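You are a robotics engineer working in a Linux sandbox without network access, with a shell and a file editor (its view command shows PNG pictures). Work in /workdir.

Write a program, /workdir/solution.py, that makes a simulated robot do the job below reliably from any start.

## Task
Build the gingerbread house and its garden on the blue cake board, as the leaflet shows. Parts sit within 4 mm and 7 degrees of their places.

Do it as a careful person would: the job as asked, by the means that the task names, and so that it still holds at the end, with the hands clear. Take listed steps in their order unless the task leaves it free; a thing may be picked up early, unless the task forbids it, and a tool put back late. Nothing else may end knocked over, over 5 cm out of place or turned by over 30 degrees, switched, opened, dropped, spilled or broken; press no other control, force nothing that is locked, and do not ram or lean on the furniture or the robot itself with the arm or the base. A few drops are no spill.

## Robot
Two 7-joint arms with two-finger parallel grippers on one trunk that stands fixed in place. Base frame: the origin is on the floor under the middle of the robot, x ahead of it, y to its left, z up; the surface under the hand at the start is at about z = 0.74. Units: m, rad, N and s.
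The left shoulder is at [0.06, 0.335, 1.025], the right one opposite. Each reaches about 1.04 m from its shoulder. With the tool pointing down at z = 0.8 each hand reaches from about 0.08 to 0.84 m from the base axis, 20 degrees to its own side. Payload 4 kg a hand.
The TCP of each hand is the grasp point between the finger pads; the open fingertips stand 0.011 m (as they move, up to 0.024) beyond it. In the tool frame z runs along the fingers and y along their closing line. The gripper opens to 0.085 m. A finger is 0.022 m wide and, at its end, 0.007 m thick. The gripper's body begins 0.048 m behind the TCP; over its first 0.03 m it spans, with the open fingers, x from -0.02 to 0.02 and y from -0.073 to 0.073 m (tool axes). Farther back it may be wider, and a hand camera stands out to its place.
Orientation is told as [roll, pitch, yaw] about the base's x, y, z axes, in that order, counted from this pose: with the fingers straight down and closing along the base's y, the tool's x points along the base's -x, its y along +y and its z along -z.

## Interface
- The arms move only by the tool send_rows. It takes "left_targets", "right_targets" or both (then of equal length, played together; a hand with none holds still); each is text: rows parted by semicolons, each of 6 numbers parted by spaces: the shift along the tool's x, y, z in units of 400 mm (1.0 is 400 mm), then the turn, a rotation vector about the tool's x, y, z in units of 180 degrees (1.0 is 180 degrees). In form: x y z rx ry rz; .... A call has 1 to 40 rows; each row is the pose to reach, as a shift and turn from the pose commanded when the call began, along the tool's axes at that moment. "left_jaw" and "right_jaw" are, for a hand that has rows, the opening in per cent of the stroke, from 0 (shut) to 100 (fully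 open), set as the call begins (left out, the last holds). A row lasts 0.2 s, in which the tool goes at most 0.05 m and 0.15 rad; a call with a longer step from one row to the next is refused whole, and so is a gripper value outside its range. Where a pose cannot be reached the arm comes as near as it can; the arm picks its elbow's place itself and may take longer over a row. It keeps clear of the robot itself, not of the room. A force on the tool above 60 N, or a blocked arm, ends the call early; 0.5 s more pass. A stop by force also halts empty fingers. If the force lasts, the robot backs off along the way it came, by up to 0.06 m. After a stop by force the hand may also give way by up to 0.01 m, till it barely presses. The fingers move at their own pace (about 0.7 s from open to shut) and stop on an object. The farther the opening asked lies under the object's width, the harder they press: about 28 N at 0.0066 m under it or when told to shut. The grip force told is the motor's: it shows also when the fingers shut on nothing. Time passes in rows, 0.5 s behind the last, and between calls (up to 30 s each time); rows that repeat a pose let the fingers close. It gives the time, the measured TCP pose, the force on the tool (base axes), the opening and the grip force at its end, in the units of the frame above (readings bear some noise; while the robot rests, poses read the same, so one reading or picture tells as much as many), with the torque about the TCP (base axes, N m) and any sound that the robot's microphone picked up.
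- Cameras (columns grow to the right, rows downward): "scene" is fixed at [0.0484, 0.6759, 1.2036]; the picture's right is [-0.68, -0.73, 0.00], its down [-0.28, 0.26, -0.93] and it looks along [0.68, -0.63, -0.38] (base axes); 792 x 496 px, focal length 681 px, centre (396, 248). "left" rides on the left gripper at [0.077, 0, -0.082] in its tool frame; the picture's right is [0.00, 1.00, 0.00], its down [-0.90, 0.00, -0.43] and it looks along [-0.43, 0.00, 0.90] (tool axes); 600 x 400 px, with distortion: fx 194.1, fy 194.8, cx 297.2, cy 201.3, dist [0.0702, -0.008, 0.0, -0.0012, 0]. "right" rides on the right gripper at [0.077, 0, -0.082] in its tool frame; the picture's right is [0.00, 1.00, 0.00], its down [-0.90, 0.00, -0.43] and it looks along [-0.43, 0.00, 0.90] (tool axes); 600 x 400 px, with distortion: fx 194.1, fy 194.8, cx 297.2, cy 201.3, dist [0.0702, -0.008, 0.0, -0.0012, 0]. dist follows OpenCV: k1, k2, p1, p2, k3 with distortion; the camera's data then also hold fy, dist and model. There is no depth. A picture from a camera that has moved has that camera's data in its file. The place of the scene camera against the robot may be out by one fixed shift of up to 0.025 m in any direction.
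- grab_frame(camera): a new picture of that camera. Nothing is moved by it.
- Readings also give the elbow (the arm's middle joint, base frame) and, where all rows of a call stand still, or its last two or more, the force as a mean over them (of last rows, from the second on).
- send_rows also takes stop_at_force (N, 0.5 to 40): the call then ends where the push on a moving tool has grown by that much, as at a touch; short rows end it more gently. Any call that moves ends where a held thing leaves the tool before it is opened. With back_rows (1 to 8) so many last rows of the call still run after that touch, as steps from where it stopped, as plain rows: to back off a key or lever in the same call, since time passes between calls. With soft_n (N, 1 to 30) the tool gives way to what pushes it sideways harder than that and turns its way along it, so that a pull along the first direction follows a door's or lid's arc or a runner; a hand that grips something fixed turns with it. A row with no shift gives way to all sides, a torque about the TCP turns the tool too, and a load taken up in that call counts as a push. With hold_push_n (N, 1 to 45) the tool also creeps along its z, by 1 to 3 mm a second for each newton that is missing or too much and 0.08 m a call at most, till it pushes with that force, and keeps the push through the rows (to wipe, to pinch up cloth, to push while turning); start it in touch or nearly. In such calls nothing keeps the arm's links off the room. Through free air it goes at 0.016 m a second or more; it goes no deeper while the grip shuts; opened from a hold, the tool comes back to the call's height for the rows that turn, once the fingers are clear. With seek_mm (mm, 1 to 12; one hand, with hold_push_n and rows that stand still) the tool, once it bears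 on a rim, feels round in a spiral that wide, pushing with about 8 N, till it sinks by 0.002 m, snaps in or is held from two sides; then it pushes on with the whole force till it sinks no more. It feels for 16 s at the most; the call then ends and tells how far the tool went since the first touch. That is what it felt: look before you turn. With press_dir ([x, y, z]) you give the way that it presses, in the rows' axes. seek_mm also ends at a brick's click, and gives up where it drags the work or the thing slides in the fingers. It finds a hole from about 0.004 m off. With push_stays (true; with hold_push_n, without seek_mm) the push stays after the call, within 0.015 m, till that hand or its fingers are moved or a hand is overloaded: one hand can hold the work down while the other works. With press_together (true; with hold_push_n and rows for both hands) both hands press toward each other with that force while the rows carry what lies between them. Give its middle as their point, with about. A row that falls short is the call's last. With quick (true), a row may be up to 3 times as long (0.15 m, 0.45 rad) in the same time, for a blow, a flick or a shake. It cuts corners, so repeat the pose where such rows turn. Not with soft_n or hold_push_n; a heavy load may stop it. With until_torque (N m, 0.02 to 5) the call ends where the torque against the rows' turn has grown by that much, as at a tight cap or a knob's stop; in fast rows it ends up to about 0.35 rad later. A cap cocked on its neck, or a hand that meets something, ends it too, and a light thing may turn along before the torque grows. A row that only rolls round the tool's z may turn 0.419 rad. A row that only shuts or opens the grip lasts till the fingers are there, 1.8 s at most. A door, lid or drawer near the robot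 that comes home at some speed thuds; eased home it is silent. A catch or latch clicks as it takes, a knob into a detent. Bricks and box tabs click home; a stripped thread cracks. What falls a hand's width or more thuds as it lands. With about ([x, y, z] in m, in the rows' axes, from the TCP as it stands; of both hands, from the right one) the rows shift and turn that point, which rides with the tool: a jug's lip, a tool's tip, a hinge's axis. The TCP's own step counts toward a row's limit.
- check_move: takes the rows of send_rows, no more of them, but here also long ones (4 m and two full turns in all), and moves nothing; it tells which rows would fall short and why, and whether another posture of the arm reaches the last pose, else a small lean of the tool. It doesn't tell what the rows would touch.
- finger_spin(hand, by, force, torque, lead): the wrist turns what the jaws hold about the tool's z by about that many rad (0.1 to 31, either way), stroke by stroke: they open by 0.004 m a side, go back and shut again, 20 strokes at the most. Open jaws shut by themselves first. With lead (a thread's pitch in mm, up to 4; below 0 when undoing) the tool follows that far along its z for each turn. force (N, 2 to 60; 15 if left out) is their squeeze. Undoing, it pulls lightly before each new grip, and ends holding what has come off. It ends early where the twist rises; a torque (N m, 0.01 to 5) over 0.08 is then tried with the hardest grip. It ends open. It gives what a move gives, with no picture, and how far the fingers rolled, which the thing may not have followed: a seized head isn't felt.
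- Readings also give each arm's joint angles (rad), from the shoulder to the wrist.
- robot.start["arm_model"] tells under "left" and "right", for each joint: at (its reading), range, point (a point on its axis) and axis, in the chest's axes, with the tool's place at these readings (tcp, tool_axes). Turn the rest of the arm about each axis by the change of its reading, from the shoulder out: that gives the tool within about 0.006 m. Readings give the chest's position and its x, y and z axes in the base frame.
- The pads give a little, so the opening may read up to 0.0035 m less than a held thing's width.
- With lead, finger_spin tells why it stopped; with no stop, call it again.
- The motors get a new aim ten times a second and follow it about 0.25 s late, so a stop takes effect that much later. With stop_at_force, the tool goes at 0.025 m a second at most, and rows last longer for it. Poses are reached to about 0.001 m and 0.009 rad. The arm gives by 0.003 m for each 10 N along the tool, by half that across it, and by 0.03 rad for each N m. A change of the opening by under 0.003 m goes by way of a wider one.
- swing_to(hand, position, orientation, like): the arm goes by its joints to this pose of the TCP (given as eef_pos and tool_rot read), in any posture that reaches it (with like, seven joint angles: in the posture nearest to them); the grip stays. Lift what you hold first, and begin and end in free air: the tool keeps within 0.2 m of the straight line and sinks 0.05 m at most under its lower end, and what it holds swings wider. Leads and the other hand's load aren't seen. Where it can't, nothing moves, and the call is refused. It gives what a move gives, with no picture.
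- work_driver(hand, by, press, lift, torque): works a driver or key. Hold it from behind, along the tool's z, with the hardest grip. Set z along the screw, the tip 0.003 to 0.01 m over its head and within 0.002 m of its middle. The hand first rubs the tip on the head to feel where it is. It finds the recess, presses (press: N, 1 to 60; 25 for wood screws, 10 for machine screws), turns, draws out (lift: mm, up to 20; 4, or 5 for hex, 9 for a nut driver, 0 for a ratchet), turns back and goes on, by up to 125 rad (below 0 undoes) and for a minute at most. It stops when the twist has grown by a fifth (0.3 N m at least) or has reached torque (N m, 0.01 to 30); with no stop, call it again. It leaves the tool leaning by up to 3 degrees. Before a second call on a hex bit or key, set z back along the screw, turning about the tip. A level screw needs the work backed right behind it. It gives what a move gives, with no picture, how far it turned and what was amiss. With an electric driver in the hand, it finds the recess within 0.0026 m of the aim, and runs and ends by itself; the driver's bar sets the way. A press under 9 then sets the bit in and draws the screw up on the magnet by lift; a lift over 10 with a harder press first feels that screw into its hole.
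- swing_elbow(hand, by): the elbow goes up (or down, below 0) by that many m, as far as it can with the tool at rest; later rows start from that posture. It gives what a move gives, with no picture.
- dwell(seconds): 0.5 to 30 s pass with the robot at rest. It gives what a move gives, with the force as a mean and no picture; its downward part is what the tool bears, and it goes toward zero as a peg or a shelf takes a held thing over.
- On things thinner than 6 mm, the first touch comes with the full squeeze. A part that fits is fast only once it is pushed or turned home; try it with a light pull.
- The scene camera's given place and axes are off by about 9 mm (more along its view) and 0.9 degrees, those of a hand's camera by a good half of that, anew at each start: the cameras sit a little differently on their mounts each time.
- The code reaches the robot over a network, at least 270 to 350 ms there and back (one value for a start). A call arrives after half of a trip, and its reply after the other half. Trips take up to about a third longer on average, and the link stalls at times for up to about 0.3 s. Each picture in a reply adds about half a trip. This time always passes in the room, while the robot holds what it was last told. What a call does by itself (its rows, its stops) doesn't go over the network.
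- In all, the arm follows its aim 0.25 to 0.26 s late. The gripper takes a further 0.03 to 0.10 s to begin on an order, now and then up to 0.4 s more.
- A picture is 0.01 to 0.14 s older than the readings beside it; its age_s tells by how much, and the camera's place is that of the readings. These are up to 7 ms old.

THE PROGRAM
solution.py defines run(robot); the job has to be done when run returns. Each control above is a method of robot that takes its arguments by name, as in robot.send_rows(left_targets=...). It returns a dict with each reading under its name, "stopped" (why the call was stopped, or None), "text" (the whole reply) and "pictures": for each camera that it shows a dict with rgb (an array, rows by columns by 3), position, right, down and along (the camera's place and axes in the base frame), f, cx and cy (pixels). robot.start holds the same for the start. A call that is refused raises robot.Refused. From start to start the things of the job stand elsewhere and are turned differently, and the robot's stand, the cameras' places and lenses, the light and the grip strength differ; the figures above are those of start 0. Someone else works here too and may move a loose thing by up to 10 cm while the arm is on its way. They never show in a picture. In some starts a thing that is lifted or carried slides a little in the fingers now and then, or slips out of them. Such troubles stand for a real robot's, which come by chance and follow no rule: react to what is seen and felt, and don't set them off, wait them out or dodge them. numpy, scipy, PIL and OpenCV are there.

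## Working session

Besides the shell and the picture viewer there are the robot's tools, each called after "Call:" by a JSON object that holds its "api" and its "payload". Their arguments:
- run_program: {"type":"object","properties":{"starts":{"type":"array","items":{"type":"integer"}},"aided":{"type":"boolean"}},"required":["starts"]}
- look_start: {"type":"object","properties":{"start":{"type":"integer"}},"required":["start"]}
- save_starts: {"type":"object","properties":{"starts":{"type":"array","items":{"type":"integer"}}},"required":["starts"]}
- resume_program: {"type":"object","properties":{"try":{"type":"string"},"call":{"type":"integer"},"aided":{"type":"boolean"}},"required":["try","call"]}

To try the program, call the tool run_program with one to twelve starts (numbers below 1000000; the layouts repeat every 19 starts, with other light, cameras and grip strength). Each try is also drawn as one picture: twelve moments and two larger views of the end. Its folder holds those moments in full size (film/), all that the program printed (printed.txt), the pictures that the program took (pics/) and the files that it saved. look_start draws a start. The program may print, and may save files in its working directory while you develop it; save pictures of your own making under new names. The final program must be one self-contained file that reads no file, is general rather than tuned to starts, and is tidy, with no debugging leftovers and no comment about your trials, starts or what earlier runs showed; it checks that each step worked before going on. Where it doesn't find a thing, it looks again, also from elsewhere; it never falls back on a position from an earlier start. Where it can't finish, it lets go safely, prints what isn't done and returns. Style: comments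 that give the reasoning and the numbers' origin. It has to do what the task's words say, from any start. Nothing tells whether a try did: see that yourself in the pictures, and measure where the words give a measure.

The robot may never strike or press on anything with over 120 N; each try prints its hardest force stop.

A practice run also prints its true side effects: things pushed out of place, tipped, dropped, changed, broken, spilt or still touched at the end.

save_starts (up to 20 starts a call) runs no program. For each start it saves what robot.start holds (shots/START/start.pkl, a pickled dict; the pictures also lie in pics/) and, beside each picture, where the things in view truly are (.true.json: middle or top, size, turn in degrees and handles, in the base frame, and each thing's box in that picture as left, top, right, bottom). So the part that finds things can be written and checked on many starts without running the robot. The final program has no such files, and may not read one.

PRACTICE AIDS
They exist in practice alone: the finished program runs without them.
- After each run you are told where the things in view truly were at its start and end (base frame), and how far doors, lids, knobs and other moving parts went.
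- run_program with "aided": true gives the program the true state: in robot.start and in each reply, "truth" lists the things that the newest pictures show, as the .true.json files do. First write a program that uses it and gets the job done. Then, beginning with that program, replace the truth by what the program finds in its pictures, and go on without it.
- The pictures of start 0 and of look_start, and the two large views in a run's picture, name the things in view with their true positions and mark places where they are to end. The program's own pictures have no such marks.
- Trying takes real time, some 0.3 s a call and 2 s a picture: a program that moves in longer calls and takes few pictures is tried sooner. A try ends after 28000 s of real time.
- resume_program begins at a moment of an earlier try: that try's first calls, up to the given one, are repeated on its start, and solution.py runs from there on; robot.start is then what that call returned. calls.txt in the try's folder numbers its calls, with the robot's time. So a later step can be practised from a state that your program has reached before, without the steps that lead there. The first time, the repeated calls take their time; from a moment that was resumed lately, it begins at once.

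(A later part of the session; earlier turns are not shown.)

```bash
cd /workdir && wc -l src/*.py exp/*.py && ls
```

```text
    29 src/00_head.py
    96 src/10_geometry.py
   316 src/20_shapes.py
   284 src/30_vision.py
   204 src/40_search.py
   238 src/50_arm.py
   168 src/60_grasps.py
   256 src/70_scene.py
   348 src/80_job.py
    47 exp/base.py
    14 exp/c1.py
    17 exp/c2.py
     9 exp/c3.py
    31 exp/c4.py
    19 exp/c5.py
    11 exp/c6.py
    19 exp/c7.py
    32 exp/cam.py
    89 exp/dev.py
    70 exp/dry.py
    19 exp/e1.py
    49 exp/e2.py
    30 exp/e3.py
    44 exp/e4.py
    31 exp/e5.py
     6 exp/ed.py
    20 exp/emu.py
    16 exp/fb2.py
     4 exp/fb3.py
    14 exp/fb4.py
    27 exp/fb5.py
    77 exp/fitboard.py
    12 exp/g1.py
     7 exp/g2.py
   105 exp/hooks.py
    12 exp/k1.py
     8 exp/kin.py
    26 exp/l1.py
    21 exp/lay.py
    10 exp/mont.py
    12 exp/o1.py
    26 exp/o2.py
    12 exp/o3.py
    14 exp/p1.py
     7 exp/r1.py
    19 exp/s1.py
    20 exp/s2.py
    16 exp/s3.py
     7 exp/s4.py
     9 exp/s5.py
    12 exp/s6.py
     9 exp/s7.py
    21 exp/sw.py
    15 exp/t1.py
  3034 total
build.py
exp
pics
runs
shots
solution.py
src
start0
tmp
```

```bash
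cd /workdir && cat src/00_head.py src/10_geometry.py src/20_shapes.py
```

```text
"""Builds the gingerbread house and its garden on the blue cake board.

The program keeps a model of every thing on the table and fits these models to the hand cameras'
pictures. For each step of the leaflet it plans a grasp that serves both at the part and at its
place (or a handover where none does), measures the held part against the board with both
cameras, lowers it by touch, and looks whether it sits before and after letting go.

Lengths are in mm and poses are 4 x 4 matrices; only the class Arm speaks the robot's units.
"""
import itertools
from functools import cached_property, lru_cache

import cv2
import numpy as np
from numpy.linalg import inv, norm
from scipy import ndimage
from scipy.spatial.transform import Rotation

RANDOM = np.random.default_rng(0)
X, Y, Z = np.eye(3)


class Trouble(Exception):
    """A step did not work out. The message says what was seen or felt; the point, if any, where things have changed."""

    def __init__(self, message, point=None):
        super().__init__(message)
        self.point = point


# ------------------------------------------------------------------------------------ geometry

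def unit(v):
    return v / np.maximum(norm(v, axis=-1, keepdims=True), 1e-9)


def dot(a, b):
    return np.einsum('...i,...i->...', a, b)


def pose(axes=np.eye(3), place=(0, 0, 0)):
    """A pose, or a stack of poses where the axes or the places are stacked."""
    result = np.zeros(np.broadcast_shapes(np.shape(axes)[:-2], np.shape(place)[:-1]) + (4, 4))
    result[..., :3, :3], result[..., :3, 3], result[..., 3, 3] = axes, place, 1
    return result


def shift(by):
    return pose(place=by)


def turn(vector):
    """The pose that turns about the origin by a rotation vector."""
    return pose(Rotation.from_rotvec(vector).as_matrix())


def spin(degrees, axis=Z):
    return turn(np.multiply.outer(np.radians(degrees), axis))


def frame(z, x, place=(0, 0, 0)):
    """The pose with this z axis and its x axis as near to x as can be."""
    z = unit(np.asarray(z, float))
    y = unit(np.cross(z, x))
    return pose(np.stack(np.broadcast_arrays(np.cross(y, z), y, z), -1), place)


def carried(by, points):
    """Points (n, 3) moved by a pose, or by each pose of a stack."""
    return points @ np.swapaxes(by[..., :3, :3], -1, -2) + by[..., None, :3, 3]


def twist(step):
    """A pose as six numbers: its shift and its rotation vector."""
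    return np.concatenate([step[..., :3, 3], Rotation.from_matrix(step[..., :3, :3]).as_rotvec()], -1)


def untwist(numbers):
    return shift(numbers[..., :3]) @ turn(numbers[..., 3:])


def ramp(value, zero, one):
    """Rises evenly from 0 to 1 between the two values."""
    return np.clip((value - zero) / (one - zero), 0, 1)


def spread(low, high, step):
    """The middles of equal cells, about a step wide, from low to high."""
    count = max(1, round(abs(high - low) / step))
    return low + (high - low) * (np.arange(count) + .5) / count


def along(line, step):
    """Points about a step apart on a polyline: places, directions and the length each stands for."""
    line = np.asarray(line, float)
    rows = []
    for a, b in zip(line, line[1:]):
        parts = spread(0, 1, step / norm(b - a))
        rows += [(a + t * (b - a), unit(b - a), norm(b - a) / len(parts)) for t in parts]
    return [np.array(column) for column in zip(*rows)]


def arc(centre, radius, first=0, last=360, count=13):
    angles = np.radians(np.linspace(first, last, count))
    return [tuple(p) for p in centre + radius * np.c_[np.cos(angles), np.sin(angles)]]


def mirrored(half):
    """The whole of a symmetric line, from its right half."""
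    return list(half) + [(-x, z) for x, z in half[::-1] if x]


def directions(count):
    """Unit vectors spread evenly over the sphere (a golden-angle spiral)."""
    z, angle = spread(-1, 1, 2 / count), 2.399963 * np.arange(count)
    return np.c_[np.sqrt(1 - z * z) * np.cos(angle), np.sqrt(1 - z * z) * np.sin(angle), z]


def table_of(rows, *names):
    """Stacks groups of rows into named columns; a group gives an array or one value per column."""
    columns = [[np.broadcast_to(value, (len(group[0]),) + ((3,) if name.endswith('3') else ()))
                for name, value in zip(names, group)] for group in rows]
    return {name.rstrip('3'): np.concatenate([group[k] for group in columns])
            for k, name in enumerate(names)}


# -------------------------------------------------------------------------------------- shapes

# What a surface looks like. ICING is a thin bright line; PLAIN is never looked for.
BISCUIT, GREEN, RED, BLUE, WOOD, WHITE, ICING, PLAIN = range(8)
SHARP, ROUND, LINE = range(3)
NONE = np.zeros(3)


class Prism:
    """An outline (anticlockwise, in the two other axes) drawn out along an axis."""

    def __init__(self, outline, axis, low, high, face=PLAIN, side=None):
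        self.outline, self.axis, self.ends = np.array(outline, float), axis, (low, high)
        self.face, self.side = face, face if side is None else side
        self.box = np.array([self.lift(self.outline.min(0), low), self.lift(self.outline.max(0), high)])

    def lift(self, flat, level=0.):
        return np.insert(np.asarray(flat, float), self.axis, level, axis=-1)

    def flat_distance(self, flat):
        """Distance of points in the outline's plane from the outline, below 0 inside."""
        edge = np.roll(self.outline, -1, 0) - self.outline
        away = flat[..., None, :] - self.outline
        foot = np.clip(dot(away, edge) / dot(edge, edge), 0, 1)
        distance = norm(away - foot[..., None] * edge, axis=-1).min(-1)
        crosses = (away[..., 1] < 0) != (away[..., 1] < edge[:, 1])
        left = (edge[:, 0] * away[..., 1] - edge[:, 1] * away[..., 0]) * edge[:, 1] > 0
        return np.where((crosses & left).sum(-1) % 2, -distance, distance)

    def distance(self, grid):
        flat = np.stack(np.meshgrid(*[g for k, g in enumerate(grid) if k != self.axis], indexing='ij'), -1)
        across = np.expand_dims(self.flat_distance(flat), self.axis)
        level = np.ix_(*grid)[self.axis]
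        beyond = np.maximum(self.ends[0] - level, level - self.ends[1])
        return np.where((across > 0) & (beyond > 0), np.hypot(across, beyond), np.maximum(across, beyond))

    def rim(self, step):
        flat, tangent, length = along([*self.outline, self.outline[0]], step)
        return flat, self.lift(tangent), self.lift(tangent[:, ::-1] * (1, -1)), length

    def patches(self, step):
        low, high = self.outline.min(0), self.outline.max(0)
        grid = np.array(list(itertools.product(*[spread(a, b, step) for a, b in zip(low, high)])))
        inner = grid[self.flat_distance(grid) < 0]
        for level, sign in zip(self.ends, (-1, 1)):
            yield self.lift(inner, level), self.lift((0, 0), sign), np.prod(high - low) / len(grid), self.face
        flat, _, outward, length = self.rim(step)
        levels = spread(*self.ends, step)
        for level in levels:
            yield self.lift(flat, level), outward, length * np.ptp(self.ends) / len(levels), self.side

    def corners(self, step):
        flat = np.vstack([self.outline, self.rim(step)[0]])
        return np.vstack([self.lift(flat, level) for level in self.ends])

    def edges(self, step):
        flat, tangent, outward, _ = self.rim(step)
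        for level, sign in zip(self.ends, (-1, 1)):
            at, normal = self.lift(flat, level), self.lift((0, 0), sign)
            if self.face == GREEN:      # the green coat ends 1.3 mm inside the biscuit's edge
                yield at - 1.3 * outward, tangent, normal, outward, 0, SHARP, GREEN, PLAIN
            yield at, tangent, normal, outward, 0, SHARP, PLAIN if self.face == GREEN else self.face, self.side
        after = unit(np.roll(self.outline, -1, 0) - self.outline)[:, ::-1] * (1, -1)
        before = np.roll(after, 1, 0)
        convex = before[:, 0] * after[:, 1] > before[:, 1] * after[:, 0]
        for level in spread(*self.ends, step):
            yield (self.lift(self.outline[convex], level), self.lift((0, 0), 1), self.lift(before[convex]),
                   self.lift(after[convex]), 0, SHARP, self.side, self.side)


def block(x, y, z, look=PLAIN):
    return Prism([(x[0], y[0]), (x[1], y[0]), (x[1], y[1]), (x[0], y[1])], 2, *z, look)


def peg(x, y, radius, z, look=PLAIN):
    return Prism(arc((x, y), radius)[:-1], 2, *z, look)


class Rod:
    """All within a radius of a line piece; with both ends alike it is a ball."""

    def __init__(self, a, b, radius, look=PLAIN):
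        self.a, self.b, self.radius, self.face = np.array(a, float), np.array(b, float), radius, look
        self.way, self.length = unit(self.b - self.a), norm(self.b - self.a)
        self.box = np.array([np.minimum(a, b) - radius, np.maximum(a, b) + radius])

    def distance(self, grid):
        away = np.stack(np.meshgrid(*grid, indexing='ij'), -1) - self.a
        return norm(away - np.clip(away @ self.way, 0, self.length)[..., None] * self.way, axis=-1) - self.radius

    def patches(self, step):
        count = max(12, round(4 * np.pi * (self.radius / step) ** 2))
        out = directions(count)
        centres = np.where((out @ self.way > 0)[:, None], self.b, self.a)
        yield centres + self.radius * out, out, 4 * np.pi * self.radius ** 2 / count, self.face
        if self.length:
            angles = spread(0, 360, min(60, np.degrees(step / self.radius)))
            out = (frame(self.way, self.way[::-1] + (1, 2, 3)) @ spin(angles))[:, :3, 0]
            for centre, _, length in zip(*along([self.a, self.b], step)):
                yield centre + self.radius * out, out, length * 2 * np.pi * self.radius / len(out), self.face

    def corners(self, step):
        return np.vstack([group[0] for group in self.patches(step)])

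    def edges(self, step):
        """A round thing's outline lies a radius beside its axis, square to the line of sight."""
        ways = directions(round(2 * np.pi * self.radius / step) + 2)
        for end, outward in ((self.a, -self.way), (self.b, self.way)):
            yield np.tile(end, (len(ways), 1)), ways, outward, NONE, self.radius, ROUND, self.face, self.face
        for side in (-1, 1) if self.length else ():
            yield along([self.a, self.b], step)[0], side * self.way, NONE, NONE, self.radius, ROUND, self.face, self.face


class Shape:
    """Solids and icing lines, with what is needed to see, avoid and grasp them."""

    def __init__(self, name, solids, icing=(), alike=(np.eye(4),), step=3, cell=1, far=15):
        self.name, self.solids, self.icing, self.alike = name, solids, icing, np.array(alike)
        self.step, self.cell, self.far = step, cell, far    # of edge points; of the distance grid; how far that reaches
        boxes = np.array([solid.box for solid in solids])
        self.box = np.array([boxes[:, 0].min(0), boxes[:, 1].max(0)])
        self.middle, self.radius = self.box.mean(0), norm(self.box[1] - self.box[0]) / 2
        self.keys = self.corners = np.array(list(itertools.product(*self.box.T)))   # a pose's error is told at the keys

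    @cached_property
    def field(self):
        grid = [np.arange(low - self.far, high + self.far + self.cell, self.cell) for low, high in self.box.T]
        field = np.full([len(g) for g in grid], self.far, np.float16)
        for solid in self.solids:
            near = tuple(slice(*np.searchsorted(g, (low - self.far, high + self.far)))
                         for g, (low, high) in zip(grid, solid.box.T))
            field[near] = np.minimum(field[near], solid.distance([g[n] for g, n in zip(grid, near)]))
        return field

    def distance(self, points):
        """Distance of points (in the shape's frame) from its surface, below 0 inside."""
        index = ((points - self.box[0] + self.far) / self.cell + .5).astype(int)
        return self.field.take(np.ravel_multi_index(np.moveaxis(index, -1, 0), self.field.shape, 'clip')).astype(float)

    def blocks(self, eye, points):
        """Which lines from the eye to the points pass through the shape."""
        rays = points - eye + 1e-9
        lengths = norm(rays, axis=1)
        near, far = (self.box[0] - eye) / rays, (self.box[1] - eye) / rays
        enter = np.maximum(np.minimum(near, far).max(1), 40 / lengths)      # from outside the camera's case
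        leave = np.minimum(np.maximum(near, far).min(1), 1 - 1.5 / lengths)
        counts = np.maximum(np.ceil((leave - enter) * lengths / (2 * self.cell)), 0).astype(int)
        ray = np.repeat(np.arange(len(points)), counts)
        share = (np.arange(len(ray)) - (np.cumsum(counts) - counts)[ray] + .5) / counts[ray]
        tried = eye + rays[ray] * (enter[ray] + share * (leave - enter)[ray])[:, None]
        return np.bincount(ray[self.distance(tried) < -.6 * self.cell], minlength=len(points)) > 0

    def lines(self, step):
        """Icing on the first solid's faces: places, tangents, normals and lengths."""
        plate = self.solids[0]
        for line, sides in self.icing:
            flat, tangent, length = along(line, step)
            for sign in sides:
                yield plate.lift(flat, plate.ends[sign > 0] + sign * .5), plate.lift(tangent), sign * Y, length

    @cached_property
    def edges(self):
        rows = [group for solid in self.solids if solid.face != PLAIN for group in solid.edges(self.step)]
        rows += [(at, tangent, normal, NONE, 0, LINE, ICING, ICING) for at, tangent, normal, _ in self.lines(self.step)]
        return table_of(rows, 'at3', 'tangent3', 'first3', 'second3', 'radius', 'kind', 'look', 'other')

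    @lru_cache(None)
    def patches(self, step, icing=True):
        """Bits of the outer surface, with their normals, areas and looks."""
        rows = [group for solid in self.solids for group in solid.patches(step)]
        # Icing counts as 4 mm wide, twice what it is, since it tells the plates apart.
        rows += [(at, normal, 4 * length, ICING) for at, _, normal, length in self.lines(step) if icing]
        found = table_of(rows, 'at3', 'normal3', 'area', 'look')
        outer = self.distance(found['at'] + 1.5 * self.cell * found['normal']) > .3
        return {name: column[outer] for name, column in found.items()}

    @lru_cache(None)
    def sample(self, count):
        """So many patches that have a look, each standing for the same area: places, normals, looks, that area."""
        patches = self.patches(self.step)
        area = np.cumsum(patches['area'] * (patches['look'] != PLAIN))
        taken = np.searchsorted(area, (np.arange(count) + RANDOM.random(count)) / count * area[-1])
        return *(patches[name][taken].astype(np.float32) for name in ('at', 'normal')), patches['look'][taken], area[-1] / count

    @cached_property
    def skin(self):
        """Points on the surface, too close together for a 7 mm plate to pass between them."""
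        return np.vstack([self.patches(6)['at']] + [s.corners(6) for s in self.solids if isinstance(s, Prism)])

    def apart(self, a, b):
        """How far two poses of the shape differ, at the worst point; poses that look alike count as one."""
        return norm(carried(a @ self.alike, self.keys) - carried(b, self.keys), axis=-1).max(-1).min()


# The kit, measured in calibrated close pictures. A plate is 7 mm thick along its y, its foot's
# middle is the origin and z is up. Slots are 9 mm wide.

def plate(name, half, icing=(), face=BISCUIT):
    lines = [(line, (-1, 1)) for line in icing]
    return Shape(name, [Prism(mirrored(half), 1, -3.5, 3.5, face, BISCUIT)], lines, spin([0, 180]))


def gable(name, doorway, icing):
    half = doorway + [(31.5, 2), (31.5, 28), (40.5, 28), (40.5, 2), (42.5, 0), (52, 0), (52, 29), (63, 43.8),
                      (58.6, 48), (54.3, 43.7), (0, 98)]
    return plate(name, half, icing + [mirrored([(28.5, 60), (0, 88.5)])])


def picket(x):
    return [(x + 6.7, 20.5), (x + 6.7, 28), (x, 36), (x - 6.7, 28), (x - 6.7, 20.5)]


def zigzag(x, side):
    return [(x + 3 * (-1) ** k, side * (16 + 7 * k)) for k in range(7)]


WALL = plate('wall', [(60, 0), (60, 56), (48.5, 56), (46.5, 54), (46.5, 28), (37.5, 28), (37.5, 54), (35.5, 56)],
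             [[(s * x, 15.5), (s * x, 37.5)] for s in (-1, 1) for x in (7, 17, 27)]
             + [[(s * 7, z), (s * 27, z)] for s in (-1, 1) for z in (15.5, 26.5, 37.5)])
DOOR = gable('door gable', [(0, 40), (8.5, 36), (12, 28), (12, 0), (29.5, 0)],
             [mirrored([(16.3, 1), (16.3, 28), (11.5, 39), (0, 43.5)]), arc((0, 62), 8.3)])
WINDOW = gable('window gable', [(29.5, 0)], [arc((0, 39.5), 14), [(-14, 39.5), (14, 39.5)], [(0, 25.5), (0, 53.5)]])
TIERS = [(28, 0), (28, 3), (17, 25), (23.5, 25), (12.5, 46), (18.5, 46)]
FORKED = plate('forked tree half', TIERS + [(10, 64), (6.5, 64), (4.5, 62), (4.5, 32)], face=GREEN)
POINTED = plate('pointed tree half', [(4.5, 32), (4.5, 2), (6.5, 0)] + TIERS + [(8.5, 67), (13, 67), (0, 94)], face=GREEN)
FENCE = plate('fence', [(40, 0)] + picket(33.3)[1:] + picket(11.1),
              [[(-37, 13.7), (37, 13.7)]] + [[(x, 9.5), (x, 29)] for x in (-33.3, -11.1, 11.1, 33.3)])
GATE = plate('gate', [(20, 0), (20, 34), (11, 41.5), (0, 45)])
ROOF = Shape('roof panel', [Prism(mirrored([(37.5, -62), (37.5, 62)]), 1, -3.5, 3.5, BISCUIT),
                            Rod((0, 4.5, 0), (0, 12.5, 0), 8, RED)],
             [(zigzag(x, side), (1,)) for x in range(-30, 31, 15) for side in (-1, 1)], spin([0, 180], Y))
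CHIMNEY = Shape('chimney', [Prism(mirrored([(0, 15), (15, 0), (18.5, 0), (19, 7.5), (11, 16), (11, 42)]), 1, -12, 12, BISCUIT),
                            block((-12, 12), (-13, 13), (42, 46), WHITE)], alike=spin([0, 180]))
LOLLIPOP = Shape('lollipop', [Rod((0, 0, 52), (0, 0, 52), 12, RED), Rod((0, 0, 3), (0, 0, 42), 3, WHITE)],
                 alike=spin(np.arange(0, 360, 15)), step=2)
LOLLIPOP.keys = np.array([(0, 0, 0), (0, 0, 52.)])
PARTS = [WALL, DOOR, WINDOW, ROOF, CHIMNEY, FORKED, POINTED, LOLLIPOP, GATE, FENCE]


def cake_board():
    """The board: origin in the middle of its top, x along its length, the fence on the side of -y."""
    outline = sum((arc((133.2 * i, 83.3 * j), 14, a, a + 90, 4)
                   for i, j, a in ((1, 1, 0), (-1, 1, 90), (-1, -1, 180), (1, -1, 270))), [])
    solids = [Prism(outline, 2, -12, 0, BLUE, PLAIN)]

    def channel(x, y, way, spans, stop):
        """Two rows of icing beads 6.8 mm to either side of a plate's place, and a stop at each end."""
        middle, across = np.array((x, y, 3.9)), np.cross(Z, way)
        for side in (-1, 1):
            for span in spans:
                solids.append(Rod(*(middle + side * 6.8 * across + np.outer(span, way)), 2.5, WHITE))
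            solids.append(Rod(*(middle + side * stop * way + np.outer((-3, 3), across)), 2.5, WHITE))

    channel(0, -80, X, [(-16, 16)], 23.3)
    for side in (-1, 1):
        channel(36 * side, 25, Y, [(-30, 30)], 63.3)
        channel(90 * side, -80, X, [(-36, 36)], 43.3)
        channel(108 * side, 30, X, [(-26.2, -12), (12, 26.2)], 31.3)
        solids.append(peg(80 * side, -35, 7.7, (0, 13.2), WHITE))
    return Shape('cake board', solids, step=6)


BOARD = cake_board()
# For a first fit: only the edges of the blue that no row of beads runs beside.
BARE_BOARD = Shape('cake board', BOARD.solids[:1], step=6)
BARE_BOARD.edges = {name: column[BARE_BOARD.edges['at'][:, 1] > -60] for name, column in BARE_BOARD.edges.items()}


def rails(x, y):
    """The two strips of wood between which plates stand in a rack."""
    return [block(x, sorted((y + 4.3 * side, y + 9.3 * side)), (0, 8)) for side in (-1, 1)]


# The two racks, with the origin on their tops, and where the kit's standing parts come in them.
RACK = Shape('rack', [block((-177.5, 72.5), (-29.5, 229.5), (-8, 0), WOOD)]
             + [strip for y in (0, 65, 130, 195) for strip in rails((-174, 70), y)], step=8)
TRAY = Shape('tray', [block((-36.5, 213.5), (-34.5, 273.5), (-8, 0), WOOD), *rails((-32, 32), 0), *rails((-33, 211), 70)]
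             + [block((-33, 211), (y - 4, y + 4), (0, 10)) for y in (168, 241)]
             + [peg(x, 0, 9, (0, 18)) for x in (120, 180)], step=8)
PACKED = {RACK: [(shape, shift((x, 65 * row, 0)))
                 for x, column in ((0, (WALL, WALL, DOOR, WINDOW)), (-135, (FORKED, FORKED, POINTED, POINTED)))
                 for row, shape in enumerate(column)],
          TRAY: [(GATE, shift((0, 0, 0))), (FENCE, shift((26, 70, 0))), (FENCE, shift((150, 70, 0)))]}
BASES = [BOARD, BARE_BOARD, RACK, TRAY]


def gripper(width):
    """The hand in the tool frame at about this opening."""
    return linkage(4 * max(round(width / 4), 0))


@lru_cache(12)
def linkage(width):
    """Each finger hangs on a four-bar linkage with 57.5 mm links; behind are the body, the wrist and the cameras."""
    a = width / 2
    tip = fingertip(width)
    elbow = np.array([57 + 5 * a / 42.5, -65 - 24 * a / 42.5])
    links = [(8, -78), (31, -92), elbow + (3, -7), elbow + (8, 0), (a + 32, tip - 48), (a + 16, tip - 38),
             (a + 3, tip - 38), (a + 1, tip - 46)]
    profiles = [([(a, tip - 38), (a + 7.5, tip - 38), (a + 7.5, tip), (a, tip)], 11),
                ([(a + 7.5, tip - 38), (a + 16, tip - 38), (a + 13, tip - 7), (a + 7.5, tip - 5)], 8), (links, 20)]
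    solids = [Prism((np.array(outline) * (side, 1))[::side], 0, -half, half)
              for outline, half in profiles for side in (-1, 1)]
    solids += [block((-20, 20), (-36, 36), (-95, -52)), peg(0, 0, 40, (-150, -92)), peg(0, 0, 47, (-350, -150)),
               block((-58, -30), (-20, 20), (-120, -78)), block((35, 87), (-45, 45), (-162, -138)),
               Prism([(30, -130), (82, -124), (100, -90), (70, -80), (58, -106), (30, -112)], 1, -22, 22)]
    hand = Shape('hand', solids, cell=2, far=30)
    hand.skin = hand.skin[(hand.skin[:, 2] > -100) | (np.arange(len(hand.skin)) % 3 == 0)]      # the wrist is smooth
    return hand


def fingertip(width):
    """How far the fingers reach beyond the TCP: 11 mm when open, 24 mm when shut."""
    return np.sqrt(57.5 ** 2 - (width / 2 - 5.7) ** 2) - 33.1
```

```bash
cd /workdir && cat src/30_vision.py
```

```text
# -------------------------------------------------------------------------------------- vision

# The hand camera in the tool frame, as its pictures give it; the true mount is found at each start.
MOUNT = shift((76.8, 0, -81.4)) @ turn((-.3486, -.3486, 1.5413))
PIXEL = .6      # scatter of one edge point; thrice what is seen, since neighbours err alike


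def spreads(shifts, turns):
    """The covariance of a twist with these standard deviations (mm, rad)."""
    return np.diag(np.r_[np.broadcast_to(shifts, 3), np.broadcast_to(turns, 3)] ** 2.)


def seen_from(at, doubt):
    """The covariance of a twist at this pose, as that of a twist at the origin."""
    axes = at[:3, :3]
    change = np.block([[axes, np.cross(at[:3, 3], axes.T).T], [0 * axes, axes]])
    return change @ doubt @ change.T


class Body:
    """A thing and its pose: in the base frame or, while an arm holds it, in that arm's tool frame."""

    def __init__(self, shape, at, doubt=spreads(5, .05)):
        self.shape, self.pose, self.doubt, self.arm, self.seat = shape, at, doubt, None, None

    def place(self, view=None):
        """Its pose in the base frame, now or in a view."""
        if self.arm is None:
            return self.pose
        return (view.tools[self.arm] if view else self.arm.tool) @ self.pose

    def middle(self):
        return carried(self.place(), self.shape.middle[None])[0]

    def loosen(self, shifts, turns):
        """Allows for its having moved by so much about its middle."""
        self.doubt = seen_from(shift(self.shape.middle), spreads(shifts, turns))


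def white_of(rgb):
    """The camera's colour cast, from the bright grey pixels (mostly the table)."""
    pixels = rgb[::4, ::4].reshape(-1, 3).astype(float)
    grey = pixels[(pixels.min(1) > 120) & (pixels.max(1) < 245) & (np.ptp(pixels, axis=1) < 40)]
    return np.median(grey / grey[:, :1], axis=0) if len(grey) > 500 else np.full(3, np.nan)


def looks_of(rgb):
    """How much each pixel has each look (0 to 255), by colour ratios that shade hardly changes."""
    r, g, b = np.moveaxis(rgb + 8, -1, 0)
    warm, rich = np.log(r / g), np.log(r / b)
    maps = np.zeros((PLAIN + 1,) + r.shape, np.float32)
    maps[RED] = ramp(warm - .3 * rich, .35, .6)
    maps[GREEN] = ramp(warm, .18, -.05) * ramp(rich - warm, .35, .55)
    brown = ramp(rich, .25, .5) * ramp(warm, .05, .15) * (1 - maps[RED]) * (1 - maps[GREEN])
    # Biscuit and wood lie on two near curves; this line between them sorts 98 % of their pixels.
    # Beside green, biscuit is blurred into the colour of wood.
    maps[BISCUIT] = brown * np.maximum(ramp(warm + .57 * b / r, .565, .615), cv2.dilate(maps[GREEN], np.ones((5, 5))))
    maps[WOOD] = brown - maps[BISCUIT]
    maps[BLUE] = ramp(-rich, .35, .6)
    maps[WHITE] = ramp(np.abs(rich), .55, .3) * ramp(b, 50, 90)
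    maps[ICING] = ramp(cv2.morphologyEx(b, cv2.MORPH_TOPHAT, np.ones((9, 9))), 10, 45)
    maps[PLAIN] = 1
    return (maps * ramp(np.maximum(r, np.maximum(g, b)), 30, 50) * 255).astype(np.uint8)


class View:
    """Where a hand camera stands and how both hands stand in its way; with a picture once it is taken."""

    def __init__(self, arm, tools, widths, rgb=None):
        self.arm, self.tools, self.rgb = arm, tools, rgb
        self.hands = [(gripper(widths[a]), tools[a]) for a in tools]
        self.wobble, self.covers = Body(None, np.eye(4)), {}

    @cached_property
    def looks(self):
        return looks_of((self.rgb / np.nanmedian(self.arm.whites, axis=0)).astype(np.float32))

    @cached_property
    def likes(self):
        """How far each pixel speaks for each surface; one of no known look, as on a blurred edge, says little."""
        looks = np.moveaxis(self.looks[:PLAIN], 0, -1).astype(np.float32)
        unknown = np.maximum(255 - looks[..., :ICING].sum(-1, keepdims=True), 0)
        return np.minimum(looks @ LIKE.T + .4 * unknown, 255).astype(np.uint8)

    @cached_property
    def features(self):
        points, marks = cv2.SIFT_create().detectAndCompute(cv2.cvtColor(self.rgb, cv2.COLOR_RGB2GRAY), None)
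        return np.array([point.pt for point in points]), marks

    @property
    def camera(self):
        return self.tools[self.arm] @ self.arm.mount.pose @ self.wobble.pose

    def pixels(self, points):
        """Pixels of points in the camera frame, and which of them are in the picture."""
        lens = self.arm.lens
        k1, k2, p1, p2, k3 = lens['dist']
        depth = np.maximum(points[..., 2], 1)
        x, y = points[..., 0] / depth, points[..., 1] / depth
        rr = np.minimum(x * x + y * y, 4)       # the lens formula folds back far outside the picture
        grow = 1 + rr * (k1 + rr * (k2 + rr * k3))
        u = lens['f'] * (x * grow + 2 * p1 * x * y + p2 * (rr + 2 * x * x)) + lens['cx']
        v = lens['fy'] * (y * grow + 2 * p2 * x * y + p1 * (rr + 2 * y * y)) + lens['cy']
        rows, columns = lens['rgb'].shape[:2]
        return np.stack([u, v], -1), (depth > 20) & (u > 3) & (u < columns - 4) & (v > 3) & (v < rows - 4)

    def rays(self, pixels):
        """The lines of sight of pixels, as unit vectors in the base frame."""
        lens = self.arm.lens
        matrix = np.array([(lens['f'], 0, lens['cx']), (0, lens['fy'], lens['cy']), (0, 0, 1)])
        flat = cv2.undistortPoints(np.array(pixels, float).reshape(-1, 1, 2), matrix, np.array(lens['dist']))[:, 0]
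        return unit(np.c_[flat, np.ones(len(flat))]) @ self.camera[:3, :3].T

    def unexplained(self, bodies):
        """The pixels that neither a hand nor one of the bodies covers; the board and racks cover nothing."""
        rows, columns = self.rgb.shape[:2]
        grid = np.mgrid[1.5:columns:4, 1.5:rows:4].T
        eye, far = self.camera[:3, 3], None
        covered = np.zeros(grid.shape[:2], np.uint8)
        for shape, at in self.hands + [(body.shape, body.place(self)) for body in bodies if body.shape not in BASES]:
            if (shape, at.tobytes()) not in self.covers:
                far = eye + 1200 * self.rays(grid) if far is None else far
                self.covers[shape, at.tobytes()] = shape.blocks(carried(inv(at), eye[None])[0], carried(inv(at), far))
            covered |= self.covers[shape, at.tobytes()].reshape(covered.shape)
        covered = cv2.dilate(cv2.resize(covered, (columns, rows), interpolation=cv2.INTER_NEAREST), np.ones((5, 5)))
        return (covered == 0) & (self.rgb.max(-1) > 40)

    def hidden(self, points, bodies, hands=True):
        """Which points (base frame) lie behind one of the bodies or a hand."""
        eye = self.camera[:3, 3]
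        result = np.zeros(len(points), bool)
        for shape, at in self.hands * hands + [(body.shape, body.place(self)) for body in bodies]:
            back = inv(at)
            result[~result] = shape.blocks(carried(back, eye[None])[0], carried(back, points[~result]))
        return result

    def outline(self, body, bodies, every=1):
        """The body's edge points that show in this view, in its frame: places, outward ways, looks."""
        edges = {name: column[::every] for name, column in body.shape.edges.items()}
        at = body.place(self)
        into = inv(self.camera) @ at
        sight = unit(inv(into)[:3, 3] - edges['at'])
        outward = np.cross(edges['tangent'], sight)
        steep = norm(outward, axis=1) > .25     # an edge seen end on has no clear sides
        outward = unit(outward)
        first, second = dot(edges['first'], sight), dot(edges['second'], sight)
        sharp, line = edges['kind'] == SHARP, edges['kind'] == LINE
        # A sharp edge shows where one of its faces turns away, or where the two differ in look.
        border = (first > .1) & (edges['look'] != edges['other'])
        shows = np.where(sharp, border | (first * second < 0), np.where(line, first > .3, dot(outward, edges['first']) >= 0))
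        look = np.where(sharp & ~border & (first < .1), edges['other'], edges['look'])
        toward = np.where((first > 0)[:, None], edges['second'], edges['first'])
        outward[sharp & (dot(outward, toward) < 0)] *= -1
        # The line of sight touches a ball or a rod a little nearer than its middle.
        lean = (edges['radius'] / norm(inv(into)[:3, 3] - edges['at'], axis=1))[:, None]
        points = edges['at'] + edges['radius'][:, None] * (outward * np.sqrt(np.maximum(1 - lean ** 2, 0)) + sight * lean)
        keep = np.flatnonzero(shows & steep & (look != PLAIN) & self.pixels(carried(into, points))[1])
        # A point just outside the edge must be in plain view too, or the edge cannot be told.
        beside = carried(at, points[keep] + np.where(line[keep], 0, 1.5)[:, None] * outward[keep])
        lost = self.hidden(beside, bodies)
        # Nor can biscuit be told against biscuit behind it.
        brown = ~lost & (look[keep] == BISCUIT)
        behind = beside[brown] + 300 * unit(beside[brown] - self.camera[:3, 3])
        lost[brown] = self.hidden(behind, [other for other in bodies if other.shape in PARTS], hands=False)
        # Nor a stick against the beads: the line of sight is followed down to 2 mm above the board.
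        for board in (other for other in bodies if other.shape is BOARD and other is not body):
            white = ~lost & (look[keep] == WHITE)
            sights = unit(beside[white] - self.camera[:3, 3])
            lengths = (beside[white, 2] - board.pose[2, 3] - 2) / np.maximum(-sights[:, 2], .1)
            lost[white] = self.hidden(beside[white] + lengths[:, None] * sights, [board], hands=False)
        keep = keep[~lost]
        if self.rgb is not None:    # black pixels are a hand's, where its model falls short
            u, v = (self.pixels(carried(into, points[keep]))[0].T + .5).astype(int)
            keep = keep[self.rgb[v, u].max(-1) > 40]
        return points[keep], outward[keep], look[keep]

    def slopes(self, body, points, outward):
        """Pixels of edge points, their run per mm outward, and the edges' answers to twists of body and camera."""
        into = inv(self.camera) @ body.place(self)
        seen, seen_outward = carried(into, points), outward @ into[:3, :3].T
        pixels = self.pixels(seen)[0]
        run = (self.pixels(seen + .1 * seen_outward)[0] - pixels) / .1
        scale = norm(run, axis=1, keepdims=True)
        return (pixels, run / scale, scale * np.c_[outward, np.cross(points, outward)],
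                -scale * np.c_[seen_outward, np.cross(seen, seen_outward)])

    def offsets(self, pixels, ways, look, reach):
        """How many pixels along its way the picture has each edge, and how clear that edge is (0 to 1)."""
        steps = np.arange(-reach - 2.5, reach + 2.6, .5)
        u, v = np.moveaxis(pixels[:, None] + steps[:, None] * ways[:, None], -1, 0).astype(np.float32)
        rows = len(self.rgb)
        colour = cv2.remap(self.rgb.astype(np.float32), u, v, cv2.INTER_LINEAR, borderMode=cv2.BORDER_REPLICATE)
        line = (look == ICING)[:, None]
        sheet = (np.where(line, BISCUIT, look[:, None]) * rows + np.clip(v, 0, rows - 1)).astype(np.float32)
        alike = cv2.remap(np.vstack(self.looks), u, sheet, cv2.INTER_LINEAR) / 255

        def near(values, by):
            return values[:, 4 + by:len(steps) - 4 + by]

        blue = colour[..., 2]
        ridge = near(blue, 0) - (near(blue, -4) + near(blue, 4)) / 2
        change = near(colour, 2) - near(colour, -2)
        strength = np.select([line, look[:, None] == GREEN], [ridge, change @ (1, -1, 0)], norm(change, axis=-1))
        # White on the white table shows only by being brighter than its shadow.
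        brighter = (look == WHITE)[:, None] * ramp(near(blue, -3) - near(blue, 3), 5, 30)
        inner, outer = np.maximum(near(alike, -3), near(alike, -4)), np.minimum(near(alike, 3), near(alike, 4))
        fits = np.where(line, np.maximum(near(alike, -4), near(alike, 4)), inner * np.maximum(1 - outer / np.maximum(inner, .01), brighter))
        before, here, after = strength[:, :-2], strength[:, 1:-1], strength[:, 2:]
        clear = fits[:, 1:-1] * ramp(here, 8, 40) * ((here >= before) & (here > after))
        best = np.arange(len(pixels)), np.argmax(clear * np.exp(-(steps[5:-5] / reach) ** 2), axis=1)
        bend = np.minimum(before[best] - 2 * here[best] + after[best], -1e-6)
        return steps[5:-5][best[1]] + .25 * np.clip((before[best] - after[best]) / bend, -2, 2), clear[best]


WOBBLE = spreads(.3, .0015)     # what calibration leaves of a camera's error, anew in each view


def weighed(slopes, trust, look):
    """Least-squares weights of edge points. Blur makes a whole outline seem up to 0.3 pixels too fat or too thin."""
    shared = trust * (look != ICING)
    return slopes.T * trust - np.outer(slopes.T @ shared, shared) / (shared.sum() + 1 / .3 ** 2)


def fit(views, movers, bodies, reaches=(6, 4, 3, 2, 2), mounts=(), start=None):
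    """Moves the movers (and mounts) till their edges lie on those in the pictures.

    Each one's pose and doubt count as what is known beforehand, and are replaced by the result.
    The bodies are all that may stand in the way; the first mover may start from another pose.
    Returns for each mover how many of its edge points should show and what share of these was
    found within a pixel.
    """
    unknown = [*movers, *mounts, *(view.wobble for view in views)]
    known = [(u.pose, inv(u.doubt)) for u in (*movers, *mounts)] + [(np.eye(4), inv(WOBBLE))] * len(views)
    columns = {u: np.arange(6 * k, 6 * k + 6) for k, u in enumerate(unknown)}
    bodies = list({*bodies, *movers})
    outlines = {}
    if start is not None:
        movers[0].pose = start
    for count, reach in enumerate(reaches):
        blocks, tally = [], {mover: np.zeros(2) for mover in movers}
        for view, mover in itertools.product(views, movers):
            if count % 2 == 0:
                outlines[view, mover] = view.outline(mover, bodies)
            points, outward, look = outlines[view, mover]
            if len(points):
                pixels, ways, by_body, by_camera = view.slopes(mover, points, outward)
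                offset, clear = view.offsets(pixels, ways, look, reach)
                moving = [mover, view.wobble] + [view.arm.mount] * (view.arm.mount in mounts)
                blocks.append((np.concatenate([columns[u] for u in moving]),
                               np.hstack([by_body, by_camera, by_camera][:len(moving)]), offset, clear, look))
                tally[mover] += len(points), np.sum((clear > .3) & (np.abs(offset) < 1))
        step = np.zeros(6 * len(unknown))
        for tolerance in reach * np.array([1, .5, .3, .2, .2]):
            weight, pull = np.zeros((len(step), len(step))), np.zeros(len(step))
            for u, (before, sure) in zip(unknown, known):
                weight[np.ix_(columns[u], columns[u])] = sure
                pull[columns[u]] = sure @ twist(inv(u.pose) @ before)
            for index, slopes, offset, clear, look in blocks:
                trust = clear / PIXEL ** 2 / (1 + ((offset - slopes @ step[index]) / tolerance / 2) ** 2) ** 2
                weights = weighed(slopes, trust, look)
                weight[np.ix_(index, index)] += weights @ slopes
                pull[index] += weights @ offset
            step = np.linalg.solve(weight, pull)
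        for u in unknown:
            u.pose = u.pose @ untwist(step[columns[u]])
    doubt = inv(weight)
    for u in unknown:
        u.doubt = doubt[np.ix_(columns[u], columns[u])]
    return [(shown, found / max(shown, 1)) for shown, found in tally.values()]


def blur_of(shape, doubt):
    """The standard deviation of the shape's worst known key point."""
    slopes = np.concatenate([np.broadcast_to(np.eye(3), (len(shape.keys), 3, 3)),
                             np.cross(shape.keys[:, None], np.eye(3))], -1)
    return np.sqrt(np.einsum('kij,jl,kil->k', slopes, doubt, slopes).max())


def foreseen(view, body, bodies):
    """The blur that would be left of a body's pose after a picture from this view."""
    points, outward, look = view.outline(body, bodies, 2)
    slopes = view.slopes(body, points, outward)[2]
    return blur_of(body.shape, inv(inv(body.doubt) + weighed(slopes, np.full(len(look), 1 / PIXEL ** 2), look) @ slopes))
```

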